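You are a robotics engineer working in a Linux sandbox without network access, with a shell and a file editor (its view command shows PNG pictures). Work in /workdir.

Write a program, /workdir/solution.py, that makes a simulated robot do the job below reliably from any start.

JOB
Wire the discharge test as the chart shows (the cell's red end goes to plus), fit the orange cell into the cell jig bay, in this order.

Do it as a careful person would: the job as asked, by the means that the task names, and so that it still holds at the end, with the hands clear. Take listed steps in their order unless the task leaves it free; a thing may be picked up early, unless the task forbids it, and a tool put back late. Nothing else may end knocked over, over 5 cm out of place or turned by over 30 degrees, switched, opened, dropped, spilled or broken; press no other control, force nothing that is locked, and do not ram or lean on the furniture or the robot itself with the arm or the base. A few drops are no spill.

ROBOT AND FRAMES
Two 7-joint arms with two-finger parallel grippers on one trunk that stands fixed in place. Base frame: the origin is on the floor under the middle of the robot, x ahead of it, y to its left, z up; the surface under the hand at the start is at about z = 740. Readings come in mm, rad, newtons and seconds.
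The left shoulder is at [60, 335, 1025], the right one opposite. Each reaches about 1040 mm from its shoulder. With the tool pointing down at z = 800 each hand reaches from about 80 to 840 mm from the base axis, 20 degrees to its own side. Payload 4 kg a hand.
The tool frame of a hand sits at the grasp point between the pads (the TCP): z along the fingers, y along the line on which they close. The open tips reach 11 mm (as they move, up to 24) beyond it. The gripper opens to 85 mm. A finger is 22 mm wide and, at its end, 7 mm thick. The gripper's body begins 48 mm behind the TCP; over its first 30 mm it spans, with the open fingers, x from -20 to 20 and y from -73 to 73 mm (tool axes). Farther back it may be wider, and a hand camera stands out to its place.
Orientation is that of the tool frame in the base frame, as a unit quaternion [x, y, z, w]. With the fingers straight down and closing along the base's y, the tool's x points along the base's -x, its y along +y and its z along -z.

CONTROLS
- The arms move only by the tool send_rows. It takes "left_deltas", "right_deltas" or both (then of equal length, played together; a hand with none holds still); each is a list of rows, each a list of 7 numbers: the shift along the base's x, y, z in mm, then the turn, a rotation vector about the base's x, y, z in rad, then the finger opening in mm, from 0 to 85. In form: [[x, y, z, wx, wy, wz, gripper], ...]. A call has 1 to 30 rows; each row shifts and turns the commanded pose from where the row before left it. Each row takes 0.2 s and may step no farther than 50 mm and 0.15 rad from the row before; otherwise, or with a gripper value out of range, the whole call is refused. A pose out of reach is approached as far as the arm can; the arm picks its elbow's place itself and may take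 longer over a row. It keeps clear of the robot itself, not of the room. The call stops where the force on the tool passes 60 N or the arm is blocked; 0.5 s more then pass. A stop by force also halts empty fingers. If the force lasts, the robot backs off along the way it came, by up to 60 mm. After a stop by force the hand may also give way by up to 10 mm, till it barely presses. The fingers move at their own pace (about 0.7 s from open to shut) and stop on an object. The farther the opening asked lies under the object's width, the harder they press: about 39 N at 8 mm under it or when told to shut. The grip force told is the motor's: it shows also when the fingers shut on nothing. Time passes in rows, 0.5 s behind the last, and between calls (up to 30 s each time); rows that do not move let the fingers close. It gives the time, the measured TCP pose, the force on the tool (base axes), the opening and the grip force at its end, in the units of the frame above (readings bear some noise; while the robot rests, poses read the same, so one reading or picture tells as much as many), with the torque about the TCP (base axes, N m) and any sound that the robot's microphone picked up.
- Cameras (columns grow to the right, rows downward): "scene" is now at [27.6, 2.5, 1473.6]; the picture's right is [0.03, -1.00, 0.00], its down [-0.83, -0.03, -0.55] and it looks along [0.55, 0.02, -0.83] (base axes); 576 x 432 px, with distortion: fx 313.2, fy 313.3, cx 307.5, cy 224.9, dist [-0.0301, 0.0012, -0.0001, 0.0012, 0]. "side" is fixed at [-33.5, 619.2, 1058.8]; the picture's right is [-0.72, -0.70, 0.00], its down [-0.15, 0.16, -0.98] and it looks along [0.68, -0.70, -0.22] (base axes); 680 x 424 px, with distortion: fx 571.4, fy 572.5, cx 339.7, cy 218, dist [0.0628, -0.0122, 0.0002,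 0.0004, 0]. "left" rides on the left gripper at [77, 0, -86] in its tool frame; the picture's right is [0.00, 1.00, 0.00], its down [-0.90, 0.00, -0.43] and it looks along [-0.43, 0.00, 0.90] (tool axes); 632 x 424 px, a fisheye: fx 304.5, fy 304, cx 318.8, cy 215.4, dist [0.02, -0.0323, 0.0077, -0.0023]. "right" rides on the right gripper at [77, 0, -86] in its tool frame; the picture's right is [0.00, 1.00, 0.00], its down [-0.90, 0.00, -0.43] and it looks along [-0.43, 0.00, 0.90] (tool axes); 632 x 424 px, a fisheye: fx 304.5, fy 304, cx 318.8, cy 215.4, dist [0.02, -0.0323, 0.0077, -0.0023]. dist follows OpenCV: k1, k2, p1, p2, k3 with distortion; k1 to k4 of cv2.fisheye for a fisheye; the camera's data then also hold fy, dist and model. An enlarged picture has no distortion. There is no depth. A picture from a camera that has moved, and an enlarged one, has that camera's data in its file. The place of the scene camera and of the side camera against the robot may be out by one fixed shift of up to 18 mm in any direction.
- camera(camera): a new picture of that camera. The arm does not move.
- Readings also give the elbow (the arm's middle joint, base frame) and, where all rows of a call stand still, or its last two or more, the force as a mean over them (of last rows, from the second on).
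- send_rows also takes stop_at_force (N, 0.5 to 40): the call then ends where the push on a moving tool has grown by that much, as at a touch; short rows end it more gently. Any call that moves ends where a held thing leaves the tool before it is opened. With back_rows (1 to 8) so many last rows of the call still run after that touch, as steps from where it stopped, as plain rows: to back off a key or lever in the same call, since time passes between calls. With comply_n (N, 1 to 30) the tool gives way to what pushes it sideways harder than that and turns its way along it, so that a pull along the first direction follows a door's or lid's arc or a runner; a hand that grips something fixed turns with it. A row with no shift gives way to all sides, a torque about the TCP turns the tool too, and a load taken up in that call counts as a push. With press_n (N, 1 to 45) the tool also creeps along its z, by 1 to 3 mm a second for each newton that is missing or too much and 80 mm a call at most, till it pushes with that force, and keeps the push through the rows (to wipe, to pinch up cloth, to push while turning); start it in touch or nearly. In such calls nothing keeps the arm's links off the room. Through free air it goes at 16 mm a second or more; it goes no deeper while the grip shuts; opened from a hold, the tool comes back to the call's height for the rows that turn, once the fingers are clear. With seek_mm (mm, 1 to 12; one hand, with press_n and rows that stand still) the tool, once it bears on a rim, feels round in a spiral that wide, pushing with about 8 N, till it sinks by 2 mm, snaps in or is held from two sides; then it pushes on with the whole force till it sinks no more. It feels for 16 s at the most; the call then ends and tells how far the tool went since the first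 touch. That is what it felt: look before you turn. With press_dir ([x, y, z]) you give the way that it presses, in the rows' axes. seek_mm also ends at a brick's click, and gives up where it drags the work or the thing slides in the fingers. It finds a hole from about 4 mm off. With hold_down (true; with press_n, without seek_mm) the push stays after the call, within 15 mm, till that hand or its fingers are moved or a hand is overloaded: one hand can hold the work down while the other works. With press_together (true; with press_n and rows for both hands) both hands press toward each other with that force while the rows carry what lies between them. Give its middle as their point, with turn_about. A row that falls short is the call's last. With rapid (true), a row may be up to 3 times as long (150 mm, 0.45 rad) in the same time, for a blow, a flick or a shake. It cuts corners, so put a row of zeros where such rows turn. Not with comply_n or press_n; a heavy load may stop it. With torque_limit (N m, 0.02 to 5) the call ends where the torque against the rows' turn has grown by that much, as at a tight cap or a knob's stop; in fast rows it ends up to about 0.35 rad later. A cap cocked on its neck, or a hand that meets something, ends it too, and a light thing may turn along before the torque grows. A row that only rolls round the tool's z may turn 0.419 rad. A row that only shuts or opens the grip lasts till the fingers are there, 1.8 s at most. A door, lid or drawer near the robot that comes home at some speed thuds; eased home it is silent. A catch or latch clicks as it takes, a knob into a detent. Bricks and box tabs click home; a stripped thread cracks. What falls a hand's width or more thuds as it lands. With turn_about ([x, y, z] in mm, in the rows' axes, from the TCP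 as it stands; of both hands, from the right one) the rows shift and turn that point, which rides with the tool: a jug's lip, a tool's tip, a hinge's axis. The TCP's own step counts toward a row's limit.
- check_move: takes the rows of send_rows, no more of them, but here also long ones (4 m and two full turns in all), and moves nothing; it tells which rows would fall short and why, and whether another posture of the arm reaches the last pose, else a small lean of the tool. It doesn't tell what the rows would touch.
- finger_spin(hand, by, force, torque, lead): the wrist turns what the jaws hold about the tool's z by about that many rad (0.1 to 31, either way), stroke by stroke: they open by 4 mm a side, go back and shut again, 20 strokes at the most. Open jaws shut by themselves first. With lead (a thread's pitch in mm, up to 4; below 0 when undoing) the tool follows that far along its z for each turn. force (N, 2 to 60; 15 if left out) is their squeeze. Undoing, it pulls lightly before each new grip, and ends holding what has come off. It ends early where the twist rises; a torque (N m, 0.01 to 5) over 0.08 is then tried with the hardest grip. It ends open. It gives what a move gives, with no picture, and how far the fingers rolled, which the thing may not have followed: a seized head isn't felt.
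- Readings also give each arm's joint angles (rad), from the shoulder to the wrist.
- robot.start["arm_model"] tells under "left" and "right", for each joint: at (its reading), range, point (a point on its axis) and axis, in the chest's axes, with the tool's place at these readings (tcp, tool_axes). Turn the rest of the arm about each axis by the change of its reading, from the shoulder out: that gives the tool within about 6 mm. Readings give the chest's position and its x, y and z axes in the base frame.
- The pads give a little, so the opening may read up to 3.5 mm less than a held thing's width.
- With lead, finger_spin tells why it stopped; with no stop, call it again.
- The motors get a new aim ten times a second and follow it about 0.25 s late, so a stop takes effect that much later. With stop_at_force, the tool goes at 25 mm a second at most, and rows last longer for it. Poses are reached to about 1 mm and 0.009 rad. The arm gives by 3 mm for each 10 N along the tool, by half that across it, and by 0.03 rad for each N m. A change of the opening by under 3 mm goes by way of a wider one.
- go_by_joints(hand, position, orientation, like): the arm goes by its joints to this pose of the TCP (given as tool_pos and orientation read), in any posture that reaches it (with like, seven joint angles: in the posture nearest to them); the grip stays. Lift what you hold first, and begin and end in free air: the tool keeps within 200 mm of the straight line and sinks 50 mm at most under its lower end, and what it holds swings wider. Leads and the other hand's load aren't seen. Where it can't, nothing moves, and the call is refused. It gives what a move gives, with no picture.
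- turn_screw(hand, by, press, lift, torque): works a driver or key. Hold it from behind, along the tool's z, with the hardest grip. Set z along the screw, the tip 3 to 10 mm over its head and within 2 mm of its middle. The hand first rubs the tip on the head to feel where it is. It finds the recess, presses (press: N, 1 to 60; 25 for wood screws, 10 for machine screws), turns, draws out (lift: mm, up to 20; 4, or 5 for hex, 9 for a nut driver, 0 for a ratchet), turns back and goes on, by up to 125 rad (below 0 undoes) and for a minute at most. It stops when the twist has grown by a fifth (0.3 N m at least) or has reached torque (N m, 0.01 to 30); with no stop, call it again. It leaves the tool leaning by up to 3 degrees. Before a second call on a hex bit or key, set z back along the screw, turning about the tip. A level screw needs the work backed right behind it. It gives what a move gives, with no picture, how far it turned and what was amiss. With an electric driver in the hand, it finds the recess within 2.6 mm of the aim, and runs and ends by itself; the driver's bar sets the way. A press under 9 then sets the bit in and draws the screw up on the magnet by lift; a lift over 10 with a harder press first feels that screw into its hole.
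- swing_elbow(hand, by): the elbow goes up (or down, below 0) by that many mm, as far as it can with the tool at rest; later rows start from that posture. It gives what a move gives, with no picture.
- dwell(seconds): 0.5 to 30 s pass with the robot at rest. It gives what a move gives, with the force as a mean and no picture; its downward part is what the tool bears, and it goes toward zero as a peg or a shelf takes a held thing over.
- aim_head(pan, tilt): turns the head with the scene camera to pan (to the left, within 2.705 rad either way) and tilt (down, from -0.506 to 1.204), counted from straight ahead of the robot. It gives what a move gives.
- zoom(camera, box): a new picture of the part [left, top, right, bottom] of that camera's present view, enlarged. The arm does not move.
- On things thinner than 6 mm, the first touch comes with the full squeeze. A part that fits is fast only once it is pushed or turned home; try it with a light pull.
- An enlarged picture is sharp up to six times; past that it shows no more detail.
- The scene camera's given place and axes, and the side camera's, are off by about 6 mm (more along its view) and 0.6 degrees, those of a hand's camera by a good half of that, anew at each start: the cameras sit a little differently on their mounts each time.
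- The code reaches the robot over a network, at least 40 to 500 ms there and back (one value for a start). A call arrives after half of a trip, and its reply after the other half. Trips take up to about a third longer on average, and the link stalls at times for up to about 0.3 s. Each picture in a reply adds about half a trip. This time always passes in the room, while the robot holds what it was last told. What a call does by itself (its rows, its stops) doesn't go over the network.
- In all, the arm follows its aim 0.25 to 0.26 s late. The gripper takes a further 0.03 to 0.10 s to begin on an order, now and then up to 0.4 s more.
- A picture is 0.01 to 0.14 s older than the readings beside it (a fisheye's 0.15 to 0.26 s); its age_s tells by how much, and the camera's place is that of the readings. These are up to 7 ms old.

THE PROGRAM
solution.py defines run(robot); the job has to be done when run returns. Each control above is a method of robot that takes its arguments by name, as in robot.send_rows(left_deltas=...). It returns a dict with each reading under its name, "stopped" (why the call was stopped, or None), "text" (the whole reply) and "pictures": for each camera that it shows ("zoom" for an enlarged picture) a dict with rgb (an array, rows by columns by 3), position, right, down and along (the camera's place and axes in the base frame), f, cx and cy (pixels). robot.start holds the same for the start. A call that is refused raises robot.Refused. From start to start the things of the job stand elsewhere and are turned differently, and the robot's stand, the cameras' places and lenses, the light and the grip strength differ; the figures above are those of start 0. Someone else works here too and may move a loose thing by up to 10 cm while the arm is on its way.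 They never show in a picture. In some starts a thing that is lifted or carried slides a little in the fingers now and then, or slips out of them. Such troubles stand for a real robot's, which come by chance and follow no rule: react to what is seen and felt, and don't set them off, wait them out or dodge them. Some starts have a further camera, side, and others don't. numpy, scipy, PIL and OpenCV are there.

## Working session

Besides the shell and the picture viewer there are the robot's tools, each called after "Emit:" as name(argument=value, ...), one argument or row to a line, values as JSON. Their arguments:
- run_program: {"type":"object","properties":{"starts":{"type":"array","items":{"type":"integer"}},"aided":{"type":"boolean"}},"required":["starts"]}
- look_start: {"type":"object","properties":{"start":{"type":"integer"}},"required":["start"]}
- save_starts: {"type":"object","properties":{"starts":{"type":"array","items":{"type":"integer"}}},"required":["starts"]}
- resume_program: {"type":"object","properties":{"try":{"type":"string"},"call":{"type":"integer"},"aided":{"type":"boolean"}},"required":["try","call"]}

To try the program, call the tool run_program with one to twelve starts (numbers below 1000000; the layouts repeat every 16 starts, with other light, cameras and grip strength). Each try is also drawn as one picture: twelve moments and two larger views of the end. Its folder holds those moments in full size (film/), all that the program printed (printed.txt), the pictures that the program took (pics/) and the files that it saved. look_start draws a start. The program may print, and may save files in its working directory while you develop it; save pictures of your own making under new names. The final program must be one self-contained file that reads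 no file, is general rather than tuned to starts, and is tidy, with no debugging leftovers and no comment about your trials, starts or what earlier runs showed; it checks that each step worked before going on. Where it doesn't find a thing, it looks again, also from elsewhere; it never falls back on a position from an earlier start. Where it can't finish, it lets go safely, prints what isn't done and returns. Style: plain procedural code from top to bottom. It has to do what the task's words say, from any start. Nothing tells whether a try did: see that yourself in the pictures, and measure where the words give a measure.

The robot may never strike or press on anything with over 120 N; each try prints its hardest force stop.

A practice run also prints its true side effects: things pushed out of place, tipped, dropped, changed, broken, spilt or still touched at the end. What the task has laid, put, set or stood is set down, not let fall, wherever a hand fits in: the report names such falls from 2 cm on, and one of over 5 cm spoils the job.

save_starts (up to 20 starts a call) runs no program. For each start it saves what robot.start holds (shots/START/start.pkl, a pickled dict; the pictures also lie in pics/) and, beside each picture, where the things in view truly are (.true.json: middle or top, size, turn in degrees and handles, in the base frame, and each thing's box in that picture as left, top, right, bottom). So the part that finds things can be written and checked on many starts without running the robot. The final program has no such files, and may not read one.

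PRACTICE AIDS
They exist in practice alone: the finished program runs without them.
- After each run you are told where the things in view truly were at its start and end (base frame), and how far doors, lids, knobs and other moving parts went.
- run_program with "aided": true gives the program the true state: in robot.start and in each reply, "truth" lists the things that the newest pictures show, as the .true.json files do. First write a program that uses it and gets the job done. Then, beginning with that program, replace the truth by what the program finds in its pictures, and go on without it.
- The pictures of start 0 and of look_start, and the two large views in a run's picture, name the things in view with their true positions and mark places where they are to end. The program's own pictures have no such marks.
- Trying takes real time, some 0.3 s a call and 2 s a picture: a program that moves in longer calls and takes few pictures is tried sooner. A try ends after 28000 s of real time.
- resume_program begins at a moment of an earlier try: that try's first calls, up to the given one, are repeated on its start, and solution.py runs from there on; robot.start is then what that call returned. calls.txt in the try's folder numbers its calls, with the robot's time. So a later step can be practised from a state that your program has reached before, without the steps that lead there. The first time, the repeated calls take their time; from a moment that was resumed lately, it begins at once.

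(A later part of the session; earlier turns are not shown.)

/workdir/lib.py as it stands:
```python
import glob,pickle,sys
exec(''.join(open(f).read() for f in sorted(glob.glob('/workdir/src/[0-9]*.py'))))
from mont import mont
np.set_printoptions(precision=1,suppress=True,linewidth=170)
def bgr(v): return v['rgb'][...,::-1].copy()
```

```bash
cd /workdir && ls src && wc -l src/*.py && cat src/80_cell.py
```

```text
10_head.py
20_motion.py
30_camera.py
40_survey.py
50_leads.py
60_grasps.py
70_wiring.py
80_cell.py
90_run.py
dev.py
t57.py
tA.py
tB.py
tC.py
tD.py
tE.py
tF.py
   72 src/10_head.py
  144 src/20_motion.py
   60 src/30_camera.py
  151 src/40_survey.py
  324 src/50_leads.py
  160 src/60_grasps.py
  198 src/70_wiring.py
  255 src/80_cell.py
   24 src/90_run.py
   68 src/dev.py
   21 src/t57.py
   15 src/tA.py
   16 src/tB.py
   38 src/tC.py
   11 src/tD.py
   29 src/tE.py
   45 src/tF.py
 1631 total


# ---------------------------------------------------------------- the cell

def cell_colours(view, tone):
    """Where the view shows the cell's orange, allowing for red that has burnt out, and where it shows red."""
    warm, green, light = tones(view, tone)
    red = (warm > 1.1) & (green <= -0.3)
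    lost = (view["rgb"][..., 0] > BURNT[0]) * max(np.log(2.1 * tone[0] / 255), 0.0)
    warm, green = warm + lost, green - lost / 2
    return (warm > 1.1) & (green > -0.3) & (green < 0.19 * warm) & (light > -0.7), red


def rectangles(view, mask, z):
    """Each patch of a mask, with the length, width, middle and heading of its rectangle on the level z."""
    patches, count = ndimage.label(mask)
    spots = at_height(view, pixel_grid(view), z)[..., :2].astype(np.float32)
    for patch in (patches == k for k in range(1, count + 1)):
        middle, sides, angle = cv2.minAreaRect(spots[patch])
        yield patch, max(sides), min(sides), np.r_[middle, z], angle + 90 * (sides[1] > sides[0])


def sight_cell(view, tone, z):
    """Where the whole cell's middle appears on the level z, and the heading of its red end; or None."""
    orange, red = cell_colours(view, tone)
    millimetre = view["f"] / (view["place"][2] - z)
    solid = morph(morph(orange | red, cv2.MORPH_CLOSE, 6 * millimetre), cv2.MORPH_OPEN, 8 * millimetre)
    for patch, length, width, middle, angle in rectangles(view, solid, z):
        if (0.85 < length / CELL_LENGTH < 1.6 and 2.4 < length / (width + 0.1) < 4.2
                and orange[patch].mean() > 0.55 and red[patch].mean() > 0.04):
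            band = at_height(view, pixel_grid(view)[patch & red].mean(0), z)
            return middle, angle + 180 * ((band - middle) @ heading(angle) < 0)
    return None


def glimpse_cell(view, tone):
    """The length, middle and heading of each stretch of the cell that may show between leads."""
    orange = cell_colours(view, tone)[0] & (tones(view, tone)[2] > -0.45) & (view["hidden"]["stock"] == 0)
    millimetre = view["f"] / view["place"][2]
    joined = morph(morph(orange, cv2.MORPH_OPEN, 5 * millimetre), cv2.MORPH_CLOSE, 16 * millimetre)
    return [(length, *pose) for _, length, width, *pose in rectangles(view, joined, CELL_RADIUS)
            if 30 < length < CELL_LENGTH + 12 and 0.6 < width / (2 * CELL_RADIUS) < 1.25]


def crossing(views, spots):
    """The point nearest to the lines from each view's camera through its spot."""
    lines = [spot - view["place"] for view, spot in zip(views, spots)]
    across = [np.eye(3) - np.outer(line, line) / (line @ line) for line in lines]
    return np.linalg.solve(sum(across), sum(a @ spot for a, spot in zip(across, spots)))


def place_cell(views, tone, z):
    """The middle and heading of a cell whose outline would appear as it does in these views."""
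    sightings = [sight_cell(view, tone, z) for view in views]
    if not all(sightings):
        return None
    way = sum(heading(angle) for _, angle in sightings)
    toward_red = np.degrees(np.arctan2(way[1], way[0]))
    shape = np.array([turn("z", toward_red) @ turn("x", angle) @ [end * CELL_LENGTH / 2, CELL_RADIUS, 0]
                      for end in (-1, 1) for angle in range(0, 360, 15)])
    middle = seen = crossing(views, [spot for spot, _ in sightings])
    for _ in range(3):
        outlines = [at_height(view, project(view, middle + shape), z)[:, :2] for view in views]
        expected = [np.r_[cv2.minAreaRect(points.astype(np.float32))[0], z] for points in outlines]
        middle = middle + seen - crossing(views, expected)
    if middle[2] < 2 * CELL_RADIUS:
        middle[2] = CELL_RADIUS + 2
    return middle, toward_red, views


def measure_cell(job, hand, rough):
    """The cell's middle and heading, with the two close views that show it; or None."""
    views = [look_down(job, hand, [min(rough[0] - 10, -3), rough[1] + y, 256], rough, 85, job["wired"])
             for y in (55, -55)]
    return place_cell(views, job["tone"][hand], rough[2])


def find_cell(job, hand):
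    """The cell as measured; where only a part of it shows, that part's middle and heading with no views."""
    glimpses = []
    for x, y in [(-110, 230), (-30, 130), (-150, 60), (-110, -130), (-170, 280), (-30, -60), (-30, 20)]:
        view = look_down(job, hand, [x, y, 320], [x + 20, y, 0], 200)
        for z in (CELL_RADIUS + 3, BAY[2] + 12):
            sighting = sight_cell(view, job["tone"][hand], z)
            cell = sighting and measure_cell(job, hand, sighting[0])
            if cell:
                return cell
        glimpses += glimpse_cell(view, job["tone"][hand])
    if not glimpses:
        raise Trouble("the orange cell was not found")
    return *max(glimpses, key=lambda glimpse: glimpse[0])[1:], []


def plus_heading(job, hand):
    """The heading from the bay's middle to the red plus sign beside it."""
    for x in (-3, -40):
        view = look_from(job, hand, np.array([x, 0.0, 270.0]), 0.0, 0.0, BAY, 85)
        warm, green, _ = tones(view, job["tone"][hand])
        red = ((warm > 1.1) & (green < -0.3)).astype(np.float32)
        patch = lattice(range(-9, 10), range(-9, 10), [BOXES[1][2] - BAY[2]])
        shares = {yaw: sample(red, project(view, BAY + 60 * heading(yaw) + patch)).mean()
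                  for yaw in (90, -90)}
        if max(shares.values()) > 0.03 > min(shares.values()):
            return max(shares, key=shares.get)
    raise Trouble("the bay's plus sign was not found")


def end_grasp(job, middle, yaw, views):
    """A grasp of the cell by its two ends, leaning clear of the instruments where they are near."""
    balls = fixed_points(views, middle, job["wired"])
    balls = balls[balls[:, 2] > middle[2] + CELL_RADIUS]
    options = []
    for lean in (0.0, -12.0, 12.0, -24.0, 24.0):
        grasp = middle + (3.5 + abs(lean) / 7) * UP, yaw, lean, 85.0
        options.append((hand_gaps(balls, *grasp[:3], 50.0).min(initial=15.0) - abs(lean) / 10, grasp))
    return max(options, key=lambda option: option[0])[1]


def side_grasp(job, hand, middle, angle, tried):
    """The roomiest new grasp across the cell, and the shift that takes it out from under the leads."""
    _, cloud = survey(job, hand, middle - 12 * AHEAD)
    balls = np.concatenate([balls for shade, balls in cloud.items() if shade != "metal"])
    along, across, up = ((balls[:, :3] - middle) @ turn("z", angle)).T
    own = (np.abs(along) < 45) & (np.hypot(across, up) < CELL_RADIUS + 4 * (balls[:, 3] > CABLE_BALL))
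    near = balls[~own & (np.hypot(along, across) < 150)]
    yaw = SIDE[hand] * ((SIDE[hand] * angle - WRIST_SPAN[0]) % 180 + WRIST_SPAN[0])
    options = []
    for offset, slide, aside in itertools.product(range(-24, 25, 8), range(-50, 51, 10), range(-24, 25, 12)):
        grasp = middle + offset * heading(angle) - 6 * UP, yaw, 0.0, 32.0
        by = turn("z", angle) @ [slide, aside, 4.0]
        over = ~own & (np.abs(along - slide) < 40) & (np.abs(across - aside) < CELL_RADIUS + 2) & (up > 0)
        effort = (0.03 * np.linalg.norm(by) + 0.02 * abs(offset) + min(over.sum() / 2, 6)
                  + 10 * sum(np.linalg.norm(grasp[0] - tips) < 10 for tips in tried))
        room = min(grasp_room(near, grasp, entry, 0.25) for entry in (0 * by, by))
        options.append((room - effort, grasp, by))
    return max(options, key=lambda option: option[0])[1:]


def holds_ends(job, hand):
    return abs(grip_width(job, hand) - CELL_LENGTH) < 3


def holds_sides(job, hand):
    return abs(grip_width(job, hand) - 2 * CELL_RADIUS) < 3


def lane_spot(job, hand):
    """The freest place for the cell in the lane, short of the voltmeter."""
    view = look_down(job, hand, [-90, LANE_Y, 320], [-90, LANE_Y, 0], 130)
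    footprint = lattice(range(-40, 41, 5), range(-12, 13, 4), [-CELL_RADIUS])
    spots = lattice(range(-140, -49, 10), LANE_Y + np.arange(-30, 26, 5), [CELL_RADIUS])
    cover = [inside(view, shade, spots[:, None] + footprint)[0] for shade in ("stock", *CHART)]
    return spots[np.max(cover, axis=(0, 2)).argmin()]


def in_lane(place):
    return place[1] > LANE_Y - 40 and place[2] < 50


def free_cell(job, hand, middle, angle, wanted, tried):
    """Draw the cell out from among the leads and lay it in the lane, turned from angle toward wanted."""
    spot = lane_spot(job, hand)
    grasp, leaving = side_grasp(job, hand, middle, angle, tried)
    tried.append(grasp[0])
    take(job, hand, *grasp)
    if not holds_sides(job, hand):
        let_go(job, hand, grasp[3])
        return
    origin, axes = tool_frame(job, hand)
    yaw = grasp[1]
    final = SIDE[hand] * np.clip(SIDE[hand] * wrist_yaw(hand, yaw + wanted - angle), *WRIST_SPAN)
    end = spot - tool_axes(final, 0.0) @ ((middle - origin) @ axes)
    free = origin + leaving
    high = max(origin[2] + 25, 125.0)
    route = [(free, yaw), ([*free[:2], high], yaw), ([*end[:2], high], final), (end + 20 * UP, final)]
    passed = carry(job, hand, route, holds_sides)
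    put_back(job, hand, passed if len(passed) < len(route) else [], end[2] - 3, grasp[3])


def carry_cell(job, hand, middle, yaw, views):
    """Take the cell by its ends and lower it into the bay; tell whether it got there.

    It goes low along the lane and then over the instruments, so that it never hangs over the leads.
    """
    take(job, hand, *end_grasp(job, middle, yaw, views))
    if not holds_ends(job, hand):
        let_go(job, hand, 85.0)
        return False
    origin, axes = tool_frame(job, hand)
    _, yaw, lean = tool_pose(job, hand)
    home = BAY - tool_axes(0.0, 0.0) @ ((middle - origin) @ axes * [1, 0, 1])
    high = max(origin[2] + 12, home[2] + 32)
    low = origin[2] + 20 if in_lane(middle) else high
    route = [(origin + axes[:, 2] * (low - origin[2]) / axes[2, 2], yaw, lean)]
    if in_lane(middle):
        route += [([x, LANE_Y, z], turned, 0.0) for x, z, turned in
                  [(origin[0], low, 90.0), (25, low, 90.0), (25, high, 90.0), (25, high, 0.0)]]
    route.append(([*home[:2], high], 0.0, 0.0))
    passed = carry(job, hand, route, holds_ends)
    if len(passed) < len(route):
        put_back(job, hand, passed, origin[2], 85.0)
        return False
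    move(job, hand, home + 16 * UP, 0.0, 0.0, step=4.0, within=0.4, stop_at_force=GENTLE)
    move(job, hand, home - UP, 0.0, 0.0, step=2.0, stop_at_force=GENTLE)
    if holds_ends(job, hand) and tool_frame(job, hand)[0][2] > home[2] + 4:
        press(job, hand, -UP, 8, rows=3, seek_mm=5)
    let_go(job, hand, 80.0)
    return True


def press_cell(job, hand):
    """Press lightly on the cell with shut fingers; tell whether it lies on the bay's floor."""
    job["opening"][hand] = 0.0
    top = BAY + (CELL_RADIUS + TIP_REACH[1, 0] - 1) * UP
    move(job, hand, top + 25 * UP, 0.0, 0.0, still=3)
    move(job, hand, top - 5 * UP, step=2.0, stop_at_force=8.0)
    height = tool_frame(job, hand)[0][2] - top[2]
    rise(job, hand, TRAVEL_Z)
    return abs(height) < 2.5


def cell_in_bay(cell, plus):
    return (np.abs(cell[0] - BAY) < [4.0, 4.0, 9.0]).all() and heading(cell[1]) @ heading(plus) > 0.99


def fit_cell(job):
    """Bring the cell into the bay, by way of the lane where it lies among the leads or the wrong way round.

    Where one kind of grasp is barred, the other kind gets the next turn.
    """
    hand = "left"
    take_over(job, hand)
    plus = plus_heading(job, hand)
    cell = find_cell(job, hand)
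    tried, barred = [], False
    for _ in range(10):
        middle, toward_red, views = cell
        in_the_open = in_lane(middle) or middle[2] > 50
        lowered = False
        if views and within_wrist(hand, toward_red - plus) and in_the_open != barred:
            lowered = carry_cell(job, hand, middle, toward_red - plus, views)
        else:
            wanted = plus + 90 if views else 180 * round(toward_red / 180)
            free_cell(job, hand, middle, toward_red, wanted, tried)
            wire_all(job)
        take_over(job, hand)
        cell = (lowered and measure_cell(job, hand, BAY)) or find_cell(job, hand)
        barred = not barred and not lowered and np.linalg.norm(cell[0] - middle) < 3
        if cell_in_bay(cell, plus):
            flat = press_cell(job, hand)
            cell = measure_cell(job, hand, BAY) or find_cell(job, hand)
            if flat and cell_in_bay(cell, plus):
                job["cell fitted"] = True
                return
    raise Trouble("the cell would not settle in the bay")
```

```bash
cd /workdir && cat src/90_run.py && cat w6.py && cat mk.sh && cat src/tF.py
```

```text
# ---------------------------------------------------------------- the job

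def run(robot):
    job = new_job(robot)
    try:
        find_instruments(job)
        for hand in ("right", "left"):
            calibrate(job, hand)
        wire_all(job)
        fit_cell(job)
        wire_all(job)
    except (Trouble, robot.Refused) as trouble:
        print(f"Stopping: {trouble}")
    for hand in HANDS:
        if loaded(job, hand):
            set_down(job, hand, 25.0, min(grip_width(job, hand) + 10, 85.0))
        park(job, hand)
    for colour, sockets in CHART.items():
        for socket in set(sockets) - job["wired"]:
            print(f"Not done: the {colour} lead is not seated in {socket}.")
    if not job["cell fitted"]:
        print("Not done: the cell is not fitted into the bay.")
import lib,re,time
from lib import *
ims=[]
for s in ('2005','3003','4008','1010'):
    D=pickle.load(open(f'runs/034_start{s}/data.pkl','rb')); L=open(f'runs/034_start{s}/out.txt').read()
    F=[(float(m[0]),np.array(m[1].split(),float),float(m[2])) for m in re.findall(r'([\d.]+) found \[([^\]]*)\] (-?\d+)',L)]
    n=0
    for d in D:
        if d[0]!='survey' or f'{d[1]:.1f}   side' not in L: continue
        t,mid,ang=[f for f in F if f[0]<d[1]][-1]; mid[2]=12.5
        def survey(job,hand,centre):
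            vs=[label(dict(v),d[5],d[6]) for v in d[4]]; cl={c:lead_points(vs,c) for c in (*CHART,'metal')}; cl['fixed']=fixed_points(vs,centre,d[6]); survey.v=vs; return vs,cl
        lib.survey=survey; t0=time.time()
        g,by=lib.side_grasp(None,'left',mid,ang,[]); v=survey.v[0]; im=bgr(v)
        for sh,col in((0*by,(0,0,255)),(by,(255,0,255))):
            for sd in(-1,1):
                P=g[0]+sh+np.array([[a,sd*b,0] for a,b in[(-11,16),(11,16),(11,23),(-11,23)]])@turn('z',g[1]).T
                cv2.polylines(im,[project(v,P).astype(np.int32)],True,col,2)
        P=mid+by+np.array([[a,b,0] for a,b in[(-35,-10),(35,-10),(35,10),(-35,10)]])@turn('z',ang).T
        cv2.polylines(im,[project(v,P).astype(np.int32)],True,(255,255,255),1)
        ims.append(cv2.resize(im,(330,330))); print(s,d[1],g[0],by,round(time.time()-t0,1)); n+=1
        if n>=3: break
mont(ims,'v/m.png',4)
#!/bin/bash
cat src/[0-9]*.py src/dev.py $@ > solution.py
python3 -m py_compile solution.py

CAP=4000
RNG={}
def cell_truth(job):
    try: return [(c.round(0).tolist(),round(y),t) for c,y,t in truth(job,'left','orange cell')]
    except Exception as e: return repr(e)
def drop(job,hand):
    w=grip_width(job,hand); print(_t(job),'  STAGED DROP at',tool_frame(job,hand)[0],'yaw %.0f'%tool_pose(job,hand)[1])
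    o=job['opening'][hand]; set_grip(job,hand,min(w+8,85)); rest(job,hand,1); set_grip(job,hand,o)
_carry=carry
def carry(job,hand,route,holds):
    g=RNG['g']
    if holds is holds_ends and RNG['plan']:
        mode=RNG['plan'].pop(0)
        if mode=='leads':
            p=np.array([g.uniform(-120,-70),g.uniform(40,170),70.]); yaw=90+g.uniform(-40,40)
            _carry(job,hand,[route[0],([*route[0][0][:2],125],*route[0][1:]),([*p[:2],125],yaw,0.),(p,yaw,0.)],holds)
            drop(job,hand); return []
        L=np.array([np.linalg.norm(np.array(a[0])-b[0])+abs(a[1]-b[1])*.5 for a,b in zip(route,route[1:])])
        k=g.choice(len(L),p=L/L.sum()); u=g.random(); a,b=route[k],route[k+1]
        _carry(job,hand,route[:k+1]+[(np.array(a[0])*(1-u)+u*np.array(b[0]),a[1]*(1-u)+u*b[1],0.)],holds)
        drop(job,hand); return []
    r=_carry(job,hand,route,holds)
    if holds is not holds_plug: print(_t(job),'  carried',len(r),'of',len(route))
    return r
def _a(r,job,h):
    print(_t(job),'found',r[0],'%.0f'%r[1],'whole' if r[2] else 'GLIMPSE','truth',cell_truth(job))
    DATA.append(('found',job['reading']['clock'],[_slim(v) for v in RNG['v'][-7:]],job['tone'][h]))
_wrap('look_down',lambda r,*a:RNG.update(v=RNG.get('v',[])[-7:]+[r]))
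_wrap('find_cell',_a)
_wrap('side_grasp',lambda r,job,*a:print(_t(job),'  side',r[0][0],'yaw %.0f'%r[0][1],'by',r[1]))
_wrap('lane_spot',lambda r,job,*a:print(_t(job),'  lane',r))
_fc=fit_cell
def fit_cell(job):
    DATA.clear()
    for k in range(2):
        try: return _fc(job)
        except Trouble as t:
            print('trouble',t,cell_truth(job)); DATA.append(('lost',job['reading']['clock'],[_slim(v) for v in RNG['v'][-7:]],job['tone']['left']))
            if k or 'settle' not in str(t) or not RNG['plan']: raise
_run3=run
def run(robot):
    g=np.random.default_rng(int(robot.start['pictures']['scene']['rgb'].sum()))
    RNG.update(g=g,plan=['route','route','route','leads'])
    _run3(robot)
```

```bash
cd /workdir && cat src/10_head.py src/20_motion.py src/30_camera.py
```

```text
"""Wire the four-wire discharge test as its chart shows, then fit the orange cell.

All work is planned in the bench frame. Its origin lies on the bench under the middle of the
cell jig's front, x points into the instruments, y to the left and z up. Lengths are in mm,
angles in degrees. A tool pose is a place, a yaw about z and a forward lean of the fingers.
"""
import itertools

import cv2
import numpy as np
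from scipy import ndimage, optimize, sparse, spatial
from scipy.spatial.transform import Rotation

# The instruments: each socket's y and whether its ring is red, each box's y span and height.
SOCKETS = {"V-": (160, False), "V+": (120, True), "S-": (60, False), "S+": (20, True),
           "F-": (-20, False), "F+": (-60, True), "IN": (-115, False), "OUT": (-155, False),
           "L+": (-210, True), "L-": (-250, False)}
SOCKET_Z = 36.0
SOCKET_RING = 17.0
BOXES = [(95, 185, 90), (-85, 85, 64), (-175, -95, 63), (-275, -185, 100)]
BOX_DEPTH = 100.0

# The chart: each lead's left and right socket.
CHART = {"green": ("V-", "S-"), "yellow": ("V+", "S+"), "black": ("F-", "IN"),
         "red": ("F+", "L+"), "white": ("OUT", "L-")}

# A plug, measured along its axis from the middle of its square body.
PLUG_HALF = np.array([15.0, 6.0, 6.0])
PIN_TIP = 31.0
SEATED_GAP = 1.0
LATCHED_GAP = 2.0
CABLE_BALL = 3.0

# Pictures: how far each colour's mask spreads, where red, green and blue burn out, and white's tones.
MASK_SWELL = {"green": 0.1, "yellow": 0.4, "black": -0.3, "red": 0.4, "white": 0.2}
BURNT = (240, 240, 200)
WHITE_TONES = (0.4, 0.0, 0.6)

# The cell, where its middle lies in the jig's bay, and a lane beside the voltmeter that no lead reaches.
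CELL_LENGTH = 70.0
CELL_RADIUS = 10.5
BAY = np.array([40.7, 0.0, 77.0])
LANE_Y = 230.0

# The robot.
HANDS = ("left", "right")
SIDE = {"left": 1, "right": -1}
WORK_Y = {"left": 50, "right": -130}
CAMERA_IN_TOOL = np.array([77.0, 0.0, -86.0])
CAMERA_AXES = np.array([[0.0, 1.0, 0.0], [-0.903, 0.0, -0.43], [-0.43, 0.0, 0.903]]).T
POSTURE = [-0.4, 0.95, -1.25, 1.6, 0.95, 1.35, 2.15]
FINGER_MARK = np.array([11.0, 0.0, 21.0])
# How far the fingertips reach beyond the tool point, by opening.
TIP_REACH = np.array([(12, 24.6), (30, 23.7), (50, 21.2), (70, 16.4), (85, 11.0)]).T
# By height over the fingertips: how far the hand stands out beside its opening, ahead and behind.
HAND_SHAPE = np.array([(0, 7, 11, 11), (8, 7, 11, 11), (9, 12, 11, 11), (36, 12, 11, 11), (38, 17, 20, 20),
                       (44, 31, 20, 20), (51, 34, 20, 20), (84, 58, 20, 20), (87, 60, 40, 100)]).T
WRIST_SPAN = (-62.0, 178.0)
GENTLE = 5.0
CLOSING = 28.0
PLUG_LEAN = 8.0
CARRY_Z = 90.0
BENCH_HEIGHT = 740.0
TRAVEL_Z = 150.0
UP = np.array([0.0, 0.0, 1.0])
AHEAD = np.array([1.0, 0.0, 0.0])
CORNERS = np.array(list(itertools.product((-1, 1), repeat=3)))


class Trouble(Exception):
    """The job cannot go on."""


# ---------------------------------------------------------------- moving

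def turn(axis, degrees):
    return Rotation.from_euler(axis, degrees, degrees=True).as_matrix()


def heading(yaw):
    return np.array([np.cos(np.radians(yaw)), np.sin(np.radians(yaw)), 0.0])


def lattice(*coordinates):
    return np.array(list(itertools.product(*coordinates)))


def tool_axes(yaw, lean):
    return turn("z", yaw) @ turn("y", 180.0 - lean)


def wrist_yaw(hand, yaw):
    """The same yaw within the span that this hand's wrist can turn through."""
    return SIDE[hand] * ((SIDE[hand] * yaw + 85.0) % 360.0 - 85.0)


def tool_frame(job, hand):
    """The measured place and axes of the tool in the bench frame."""
    origin, axes = job["bench"][hand]
    reading = job["reading"]
    place = axes.T @ (np.array(reading[hand + "_tool_pos"], float) - origin)
    return place, axes.T @ Rotation.from_quat(reading[hand + "_orientation"]).as_matrix()


def tool_pose(job, hand):
    place, axes = tool_frame(job, hand)
    yaw = np.degrees(np.arctan2(-axes[0, 1], axes[1, 1]))
    lean = np.degrees(np.arctan2(axes[:, 2] @ heading(yaw), -axes[2, 2]))
    return place, wrist_yaw(hand, yaw), lean


def grip_width(job, hand):
    return job["reading"][hand + "_grip_width"]


def loaded(job, hand):
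    return grip_width(job, hand) > job["opening"][hand] + 3


def send(job, hand, steps, **options):
    """Play steps (shift and turn in the bench frame); tell whether they ran to their end."""
    axes = job["bench"][hand][1]
    rows = [[*map(float, axes @ s[:3]), *map(float, axes @ s[3:]), float(job["opening"][hand])]
            for s in np.array(steps, float)]
    for first in range(0, len(rows), 30):
        reply = job["robot"].send_rows(**{hand + "_deltas": rows[first:first + 30]}, **options)
        job["reading"] = reply
        if reply["stopped"]:
            return False
    return True


def rest(job, hand, rows=2, **options):
    return send(job, hand, np.zeros((rows, 6)), **options)


def set_grip(job, hand, opening):
    job["opening"][hand] = opening
    rest(job, hand, 1)


def path_steps(job, hand, place, yaw, lean, step):
    """Steps along a straight line from the measured pose to the given one."""
    start, axes = tool_frame(job, hand)
    _, yaw0, lean0 = tool_pose(job, hand)
    yaw = wrist_yaw(hand, yaw)
    askew = Rotation.from_matrix(axes @ tool_axes(yaw0, lean0).T).as_rotvec()
    angle = np.hypot(yaw - yaw0, lean - lean0) + np.degrees(np.linalg.norm(askew))
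    count = int(max(1, np.ceil(np.linalg.norm(place - start) / step), np.ceil(angle / 6.5)))
    steps = []
    for share in np.arange(1, count + 1) / count:
        following = (Rotation.from_rotvec((1 - share) * askew).as_matrix()
                     @ tool_axes(yaw0 + share * (yaw - yaw0), lean0 + share * (lean - lean0)))
        steps.append([*(place - start) / count,
                      *Rotation.from_matrix(following @ axes.T).as_rotvec()])
        axes = following
    return steps


def move(job, hand, place, yaw=None, lean=None, step=40.0, within=None, still=0, **options):
    """Go to a pose and tell whether it was reached; with `within`, correct till it is that near."""
    _, yaw0, lean0 = tool_pose(job, hand)
    pose = np.array(place, float), yaw0 if yaw is None else yaw, lean0 if lean is None else lean
    for _ in range(4 if within else 2):
        steps = path_steps(job, hand, *pose, step) + [[0.0] * 6] * still
        if not send(job, hand, steps, **options):
            return False
        miss = np.linalg.norm(tool_frame(job, hand)[0] - pose[0])
        if miss < (within or 8.0):
            break
    return miss < 8.0 and abs(tool_pose(job, hand)[1] - wrist_yaw(hand, pose[1])) < 4


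def shift(job, hand, by, **options):
    return move(job, hand, tool_frame(job, hand)[0] + by, **options)


def rise(job, hand, z):
    """Go straight up, unless the tool is that high already."""
    missing = z - tool_frame(job, hand)[0][2]
    if missing >= 4:
        shift(job, hand, missing * UP)


def press(job, hand, way, force, rows=6, **options):
    direction = [float(c) for c in job["bench"][hand][1] @ way]
    return rest(job, hand, rows, press_n=force, press_dir=direction, **options)


def park(job, hand):
    """Take the hand up and to its own side, out of the way of the other."""
    origin, axes = job["bench"][hand]
    place = axes.T @ ([460.0, SIDE[hand] * 370.0, BENCH_HEIGHT + 290.0] - origin)
    if np.linalg.norm(tool_frame(job, hand)[0] - place) > 15:
        rise(job, hand, TRAVEL_Z)
        move(job, hand, place, 0.0, 0.0, step=48.0)


def mend_posture(job, hand):
    """Keep the elbow up and outward, where the arm has room in all its joints."""
    joints = job["reading"][hand + "_joint angles"]
    if joints[1] > 0.4 and -1.9 < joints[2] < -0.7 and abs(joints[4]) < 2:
        return
    rise(job, hand, TRAVEL_Z + 100)
    try:
        job["reading"] = job["robot"].go_by_joints(
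            hand=hand, position=[430.0, SIDE[hand] * 200.0, BENCH_HEIGHT + 290.0],
            orientation=[0.0, 1.0, 0.0, 0.0], like=POSTURE)
    except job["robot"].Refused as refusal:
        print(f"The {hand} arm keeps its posture: {refusal}")


def take_over(job, hand):
    park(job, "left" if hand == "right" else "right")
    mend_posture(job, hand)


# ---------------------------------------------------------------- pictures

def remount(place, axes, mount):
    """A camera's pose, put right by the shift and turn found for its mount."""
    return place + axes @ mount[:3], axes @ Rotation.from_rotvec(mount[3:]).as_matrix()


def as_view(picture, bench, mount):
    origin, bench_axes = bench
    given = (np.array(picture["position"], float),
             np.array([picture["right"], picture["down"], picture["along"]], float).T)
    place, axes = remount(*given, mount)
    return {"rgb": picture["rgb"], "f": picture["f"], "given": given,
            "centre": np.array([picture["cx"], picture["cy"]]),
            "place": bench_axes.T @ (place - origin), "axes": bench_axes.T @ axes}


def project(view, points):
    local = (np.asarray(points) - view["place"]) @ view["axes"]
    return view["centre"] + view["f"] * local[..., :2] / np.maximum(local[..., 2:], 1.0)


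def rays(view, pixels):
    flat = (np.asarray(pixels, float) - view["centre"]) / view["f"]
    return np.concatenate([flat, np.ones_like(flat[..., :1])], -1) @ view["axes"].T


def at_height(view, pixels, z):
    """Where the rays of these pixels cross the level z."""
    ray = rays(view, pixels)
    return view["place"] + ray * ((z - view["place"][2]) / np.minimum(ray[..., 2], -1e-3))[..., None]


def sample(image, pixels, outside=0.0):
    return ndimage.map_coordinates(image, [pixels[..., 1], pixels[..., 0]], order=1, cval=outside)


def look(job, hand, target, radius):
    """An enlarged picture from the hand's camera of what lies within radius of the target."""
    lens = job["robot"].start["pictures"][hand]
    place, axes = tool_frame(job, hand)
    local = (target - place - axes @ CAMERA_IN_TOOL) @ axes @ CAMERA_AXES
    flat = local[:2] / local[2] + np.array([[-1], [1]]) * radius / local[2]
    rim = np.array([flat[0], flat[1], [flat[0, 0], flat[1, 1]], [flat[1, 0], flat[0, 1]]])
    slope = np.linalg.norm(rim, axis=1, keepdims=True) + 1e-9
    pixels = [lens["cx"], lens["cy"]] + lens["f"] * rim * np.arctan(slope) / slope
    size = np.array(lens["rgb"].shape[1::-1])
    low = np.clip(pixels.min(0), 0, size - 40)
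    high = np.clip(pixels.max(0), low + 40, size)
    reply = job["robot"].zoom(camera=hand, box=[int(c) for c in (*low, *high)])
    return as_view(reply["pictures"]["zoom"], job["bench"][hand], job["mount"][hand])


def look_from(job, hand, camera_place, yaw, lean, target, radius):
    place = camera_place - tool_axes(yaw, lean) @ CAMERA_IN_TOOL
    rise(job, hand, min(place[2], TRAVEL_Z))
    job["opening"][hand] = 85.0
    move(job, hand, place, yaw, lean, still=3)
    return look(job, hand, np.array(target, float), radius)
```

```bash
cd /workdir && cat src/50_leads.py
```

```text
# ---------------------------------------------------------------- seeing the leads

def disc(size):
    return cv2.getStructuringElement(cv2.MORPH_ELLIPSE, (int(size) | 1,) * 2)


def morph(mask, operation, size):
    return cv2.morphologyEx(mask.astype(np.uint8), operation, disc(size)) > 0


def signed_distance(mask):
    """Each pixel's distance from the mask's edge, above 0 inside."""
    inside, outside = (cv2.distanceTransform(m.astype(np.uint8), cv2.DIST_L2, 5) for m in (mask, ~mask))
    return np.where(mask, inside - 0.5, 0.5 - outside)


def pixel_grid(view):
    rows, columns = view["rgb"].shape[:2]
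    return np.stack(np.meshgrid(np.arange(columns), np.arange(rows)), -1)


def tones(view, reference):
    """How much warmer, greener and lighter than the reference colour each pixel is.

    Pixels that are burnt out in every channel get the tones of a white thing.
    """
    smooth = cv2.GaussianBlur(view["rgb"].astype(np.float32), (0, 0), 0.7)
    red, green, blue = np.log((smooth + 1) / (reference + 1)).transpose(2, 0, 1)
    burnt = (smooth > BURNT).all(-1)
    measured = red - blue, green - (red + blue) / 2, green
    return [np.where(burnt, white, tone) for white, tone in zip(WHITE_TONES, measured)]


def colour_masks(warm, green, light, millimetre):
    grey = (warm > 0.22) & (warm < 0.7) & (np.abs(green + 0.03) < 0.12)
    bright = morph(grey & (light > 0.3), cv2.MORPH_OPEN, max(2.2 * millimetre, 3))
    white = grey & (light > -0.4) & morph(bright, cv2.MORPH_DILATE, 4 * millimetre)
    return {"green": (green > 0.27) & (green > 0.6 * warm),
            "yellow": (warm > 0.8) & (green > 0.15 * warm) & (green < 0.6 * warm),
            "red": (warm > 0.7) & (green < -0.3),
            "black": grey & (light < -0.45),
            "white": white,
            "metal": grey & (light >= -0.45) & ~white}


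def seated_pose(socket):
    return np.r_[socket_place(socket) - PLUG_HALF[0] * AHEAD, 0.0, 0.0, 0.0]


def hull_mask(shape, pixels):
    mask = np.zeros(shape, np.uint8)
    cv2.fillConvexPoly(mask, cv2.convexHull(np.round(pixels).astype(np.int32)), 1)
    return mask > 0


def stock_mask(warm, green, light, millimetre):
    """The pink foam and the pink tray, with all that stands on them."""
    pink = (warm > 0.4) & (warm < 1.0) & (green < -0.17) & (green > -0.4) & (light > -0.5)
    patches, _ = ndimage.label(morph(pink, cv2.MORPH_OPEN, max(2.5 * millimetre, 3)))
    stock = np.zeros(pink.shape, bool)
    for patch in np.flatnonzero(np.bincount(patches.ravel())[1:] > 250 * millimetre ** 2):
        stock |= hull_mask(pink.shape, np.argwhere(patches == patch + 1)[:, ::-1])
    return morph(stock, cv2.MORPH_DILATE, 3 * millimetre)


def label(view, tone, wired=()):
    """Add to a view of the bench where it shows each colour, and where it cannot tell."""
    pixels = pixel_grid(view)
    shape = pixels.shape[:2]
    in_tool = rays(view, pixels) @ view["axes"] @ CAMERA_AXES.T
    block = [(x, y, z) for *sides, top in BOXES for x in (-0.5, BOX_DEPTH) for y in sides for z in (0, top)]
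    open_bench = (~hull_mask(shape, project(view, block)) & (at_height(view, pixels, 0.0)[..., 0] < BOX_DEPTH)
                  & (-in_tool[..., 0] < 0.64 * in_tool[..., 2]))
    millimetre = view["f"] / view["place"][2]
    warm, green, light = tones(view, tone)
    bare = (np.abs(warm) < 0.16) & (np.abs(green) < 0.1) & (light > -0.7) & open_bench
    spread = morph(bare, cv2.MORPH_OPEN, 7 * millimetre).astype(np.float32)
    around = [cv2.blur(image, (int(50 * millimetre),) * 2) for image in (spread * light, spread)]
    light = light - around[0] / (around[1] + 0.02)
    stock = stock_mask(warm, green, light, millimetre) & open_bench
    seen = open_bench & ~stock & (hull_mask(shape, cv2.findNonZero(spread)) if spread.any() else False)
    for socket in wired:
        seen &= ~hull_mask(shape, project(view, plug_points(seated_pose(socket), CORNERS * (PLUG_HALF + 1))))
    masks = {c: morph(m & seen, cv2.MORPH_OPEN, 3)
             for c, m in colour_masks(warm, green, light, millimetre).items()}
    anything = morph(sum(masks.values()) > 0, cv2.MORPH_CLOSE, 5)
    view["depths"] = {"stock": signed_distance(stock)}
    view["hidden"] = {"stock": (~open_bench).astype(np.float32)}
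    for colour, mask in masks.items():
        mask = mask | (morph(mask, cv2.MORPH_CLOSE, 7 * millimetre) & anything)
        view["depths"][colour] = signed_distance(mask)
        view["hidden"][colour] = (~seen | (anything & ~mask)).astype(np.float32)
    return view


def look_down(job, hand, camera_place, target, radius, wired=()):
    view = look_from(job, hand, np.array(camera_place, float), 0.0, 0.0, target, radius)
    return label(view, job["tone"][hand], wired)


def inside(view, colour, points):
    """How deep (mm) the points' rays pass through this colour, and whether the view can tell."""
    pixels = project(view, points)
    scale = ((points - view["place"]) @ view["axes"][:, 2]) / view["f"]
    return (sample(view["depths"][colour], pixels) * scale,
            sample(view["hidden"][colour], pixels, outside=1.0) < 0.5)


def lead_points(views, colour):
    """Balls (x, y, z, radius) along the middle of all that has this colour, by parallax."""
    levels = np.arange(2.0, 15.0 if colour == "metal" else 90.0, 1.5)
    balls = []
    for view in views:
        depths = view["depths"][colour]
        ridge = (depths >= cv2.dilate(depths, disc(3)) - 0.2) & (depths > 1.4)
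        pixels = np.argwhere(ridge)[:, ::-1]
        pixels = pixels[np.unique(pixels // 2, axis=0, return_index=True)[1]]
        points = np.stack([at_height(view, pixels, z) for z in levels], 1)
        radius = inside(view, colour, points)[0]
        cost = 0.004 * levels + 0.5 * np.maximum(radius - levels - 1, 0)
        witnesses = np.zeros(cost.shape)
        for other in views:
            if other is not view:
                depth, told = inside(other, colour, points)
                cost += np.where(told, np.clip(radius - depth, 0, 4), 1.3)
                witnesses += told & (depth > 0.4 * radius)
                cost += 3.0 * (told & (depth < -0.7))
        cost[witnesses <= (levels > 45)] = 9.0
        row = np.arange(len(pixels))
        best = cost.argmin(1)
        balls.append(np.c_[points[row, best], radius[row, best]][cost[row, best] < 3.0])
    balls = np.concatenate(balls)
    company = spatial.cKDTree(balls[:, :3]).query_ball_point(balls[:, :3], 4.0, return_length=True)
    return balls[(company >= 4) & (balls[:, 3] > 1.1)]


def plug_axes(pose):
    """A plug's pose is the middle of its body, its heading, its nose's rise and its roll."""
    return Rotation.from_euler("ZYX", pose[3:6] * [1, -1, 1], degrees=True).as_matrix()


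def plug_points(pose, local):
    return pose[:3] + np.asarray(local, float) @ plug_axes(pose).T


def along_plug(pose, distances):
    return pose[:3] + np.multiply.outer(distances, plug_axes(pose)[:, 0])


def outline(view, pose, corners):
    """Points of the plug's own frame along the outline that these corners have in the view."""
    ring = corners[spatial.ConvexHull(project(view, plug_points(pose, corners))).vertices]
    marks = np.array([a + share * (b - a) for a, b in zip(ring, np.roll(ring, 1, 0))
                      for share in np.linspace(0.15, 0.85, 6 if a[0] != b[0] else 3)])
    return marks[(marks[:, 0] > -14) | (np.abs(marks[:, 1:]).min(1) > 3.5)]


def plug_marks(view, colour, pose):
    """Points to test in a view: round the top face, round the whole body, beside sleeve and pin."""
    corners = CORNERS * (PLUG_HALF - 0.4)
    top = corners[np.argsort(plug_points(pose, corners)[:, 2])[4:]]
    marks = []
    for ring in (outline(view, pose, top), outline(view, pose, corners)):
        clear = [inside(view, colour, plug_points(pose, ring * grown))[1]
                 for grown in ([0.9, 0.75, 1.0], [1.1, 1.3, 1.0])]
        marks.append(ring[clear[0] & clear[1]])
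    across = np.cross(AHEAD, (pose[:3] - view["place"]) @ plug_axes(pose))
    across /= np.linalg.norm(across)
    for shade, places, radius in [(colour, [-22, -24, -26, -28], 2.2), ("metal", [22, 24, 26, 28], 1.7)]:
        pairs = np.outer(places, AHEAD) + np.multiply.outer([-radius, radius], across)[:, None]
        depth, told = inside(view, shade, plug_points(pose, pairs))
        marks.append(pairs[:, told.all(0) & (np.abs(depth.mean(0)) < 1.4)])
    return marks


def plug_misses(view, colour, pose, marks):
    """The top face must show the colour and nothing beyond the body may; its sides can do either."""
    axes = plug_axes(pose)
    top, body, sleeve, pin = (inside(view, shade, pose[:3] + m @ axes.T)[0]
                              for shade, m in zip([colour] * 3 + ["metal"], marks))
    swell = MASK_SWELL[colour]
    return np.concatenate([np.minimum(top - swell, 0), np.maximum(body - swell, 0),
                           sleeve[0] - sleeve[1], pin[0] - pin[1]])


def settle(misses, guess, nudges, softness):
    """A few short, robust Gauss-Newton steps on misses that are read from pictures."""
    for _ in range(3):
        miss = misses(guess)
        slopes = np.array([misses(guess + n) - misses(guess - n) for n in np.diag(nudges)]).T / 2
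        weighted = slopes.T / (1 + (miss / softness) ** 2)
        step = np.linalg.solve(weighted @ slopes + 0.01 * np.eye(len(nudges)), -weighted @ miss)
        guess = guess + nudges * step / max(1.0, np.abs(step).max() / 6)
    return guess


def fit_plug(views, colour, pose):
    """Fit a plug to the colour's outlines: its pose and the share of test points that agree."""
    def misses(guess):
        return np.concatenate([plug_misses(v, colour, guess, m) for v, m in zip(views, marks)]
                              + [[(guess[2] - PLUG_HALF[2]) / 6, guess[4] / 14, guess[5] / 8]])

    for softness in (1.5, 0.8, 0.5):
        marks = [plug_marks(view, colour, pose) for view in views]
        if sum(len(m[0]) for m in marks) < 7 * len(views):
            return pose, 0.0
        pose = settle(misses, pose, np.array([0.3, 0.3, 0.3, 1.0, 1.5, 2.0]), softness)
    return pose, np.mean(np.abs(misses(pose)[:-3]) < 0.9)


def plug_pattern(yaw):
    """Weights on a 1 mm grid: above 0 where a plug shows its colour from above, below 0 around."""
    x, y = np.mgrid[-34:35, -34:35]
    along, across = (np.stack([x, y, 0 * x], -1) @ turn("z", yaw))[..., :2].transpose(2, 0, 1)
    across = np.abs(across)
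    parts = [(0.42, -14, 14, 0, 5), (0.13, -31, -16, 0, 1.6), (-0.17, -14, 14, 8.5, 11.5),
             (-0.13, -29, -21, 5, 8), (-0.15, 18, 27, 0, 6)]
    pattern = np.zeros(x.shape, np.float32)
    for weight, rear, front, near, far in parts:
        part = (along >= rear) & (along <= front) & (across >= near) & (across <= far)
        pattern += weight * part / part.sum()
    return pattern


def plug_seeds(views, colour):
    """Rough poses, with their scores, at which the views together show a plug's pattern."""
    x, y = np.mgrid[-280.0:90.0, -420.0:380.0]
    grid = np.stack([x, y, np.full(x.shape, 8.0)], -1)
    votes, voters = np.zeros((2, *grid.shape[:2]), np.float32)
    for view in views:
        depth, told = inside(view, colour, grid)
        votes += np.clip(depth + 0.5, -1, 1) * told
        voters += told
    shown = (votes / np.maximum(voters, 1.2)).astype(np.float32)
    yaws = np.arange(-180.0, 180.0, 12.0)
    scores = np.array([cv2.filter2D(shown, -1, plug_pattern(yaw), borderType=cv2.BORDER_CONSTANT)
                       for yaw in yaws])
    best = scores.max(0)
    peaks = np.argwhere((best == ndimage.maximum_filter(best, 15)) & (best > 0.6))
    seeds = [(best[i, j], np.r_[grid[i, j, :2], PLUG_HALF[2], yaws[scores[:, i, j].argmax()], 0.0, 0.0])
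             for i, j in peaks]
    return sorted(seeds, key=lambda seed: -seed[0])[:5]


def find_plugs(views, colour):
    """The poses of the loose plugs of this colour, the plainest first."""
    plugs = []
    for score, seed in plug_seeds(views, colour):
        pose, share = fit_plug(views, colour, seed)
        if (share > 0.7 and score + share > 1.4 and np.abs(pose[4:]).max() < 50 and 2 < pose[2] < 26
                and all(np.linalg.norm(other[:3] - pose[:3]) > 11 for other in plugs)):
            plugs.append(pose)
    return plugs


def socket_gap(view, colour, socket):
    """How far a plug of this colour stands out of the socket; None where it holds no such plug."""
    body = lattice(range(-26, -6, 2), (-3, 0, 3), [PLUG_HALF[2]])
    shoulder = lattice((-28.5, -27.5), (-4.5, 4.5), [PLUG_HALF[2]])
    neck = lattice((-31.5, -30.5), (-5, 5), [PLUG_HALF[2]])
    fits = []
    for gap, side in itertools.product(np.arange(-2.0, 13.0, 0.5), (-1.4, -0.7, 0.0, 0.7, 1.4)):
        nose = socket_place(socket) + [-gap, side, 0]
        filled, told = inside(view, colour, nose + body)
        before, behind = (inside(view, colour, nose + part)[0] for part in (shoulder, neck))
        if told.mean() > 0.4 and np.mean(filled[told] > 0) > 0.85:
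            fits.append((np.clip(before, -1.5, 1.5).mean() - np.clip(behind, -1.5, 1.5).mean(), gap))
    return max(fits)[1] if fits and max(fits)[0] > 0.3 else None


def inspect_sockets(job, hand, colour):
    """Look at a lead's sockets from above, note which are wired, and give their gaps."""
    left, right = (SOCKETS[socket][0] for socket in CHART[colour])
    middle = (left + right) / 2
    view = look_down(job, hand, [-3, middle, 256], [-25, middle, SOCKET_Z], (left - right) / 2 + 25)
    gaps = {socket: socket_gap(view, colour, socket) for socket in CHART[colour]}
    job["wired"] -= set(gaps)
    job["wired"] |= {socket for socket, gap in gaps.items()
                     if gap is not None and gap < (LATCHED_GAP if socket in job["pushed"] else SEATED_GAP)}
    return gaps


def loose_ends(job, hand, colour, count):
    """Rough poses of up to this many loose plugs of a lead, from left to right."""
    home = np.mean([SOCKETS[socket][0] for socket in CHART[colour]])
    ends, views = [], []
    for x, y in [(-110, home), (-150, home + 130), (-150, home - 130)]:
        views.append(look_down(job, hand, [x, y, 310], [-110, y, 0], 190, job["wired"]))
        for _, seed in plug_seeds(views[-1:], colour):
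            if all(np.linalg.norm(seed[:3] - end[:3]) > 14 for end in ends):
                ends.append(seed)
        if len(ends) >= count:
            break
    if not ends:
        balls = lead_points(views, colour)
        ends = [np.r_[ball[:3], 0, 0, 0] for ball in balls[np.argsort(-balls[:, 3])[:1]]]
    return sorted(ends[:count], key=lambda end: -end[1])


def fixed_points(views, centre, wired):
    """Balls that stand for the instruments, the wired plugs, the foam and the tray."""
    points = []
    for right, left, top in BOXES:
        points += [(0, y, z, 3) for y in range(right, left + 1, 5) for z in range(0, top + 1, 5)]
        points += [(x, y, top, 3) for x in range(0, 101, 10) for y in range(right, left + 1, 10)]
        points += [(x, y, z, 3) for x in range(0, 101, 10) for y in (right, left) for z in range(0, top, 10)]
        points += [(x, (right + left) / 2 + y, 1, 3) for x in (-10, -5) for y in (-8, 0, 8)]
    for socket in wired:
        points += [(-x, SOCKETS[socket][0], SOCKET_Z, 6.5 if x < 30 else 3) for x in range(5, 45, 5)]
    grid = centre * [1, 1, 0] + lattice(range(-120, 121, 4), range(-120, 121, 4), (4, 12, 20))
    depth, told = np.array([inside(view, "stock", grid) for view in views]).transpose(1, 0, 2)
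    stock = grid[((depth > 3) | (told == 0)).all(0) & (told.sum(0) > 0)]
    return np.concatenate([points, np.c_[stock, np.full(len(stock), 3.0)]])


def survey(job, hand, centre):
    """Three close views of a place, and by colour the balls of all that lies there."""
    views = [look_down(job, hand, [min(centre[0] + x, -50), centre[1] + y, 235], centre, 88, job["wired"])
             for x, y in [(-75, 0), (10, 60), (10, -60)]]
    cloud = {colour: lead_points(views, colour) for colour in (*CHART, "metal")}
    cloud["fixed"] = fixed_points(views, centre, job["wired"])
    return views, cloud
```

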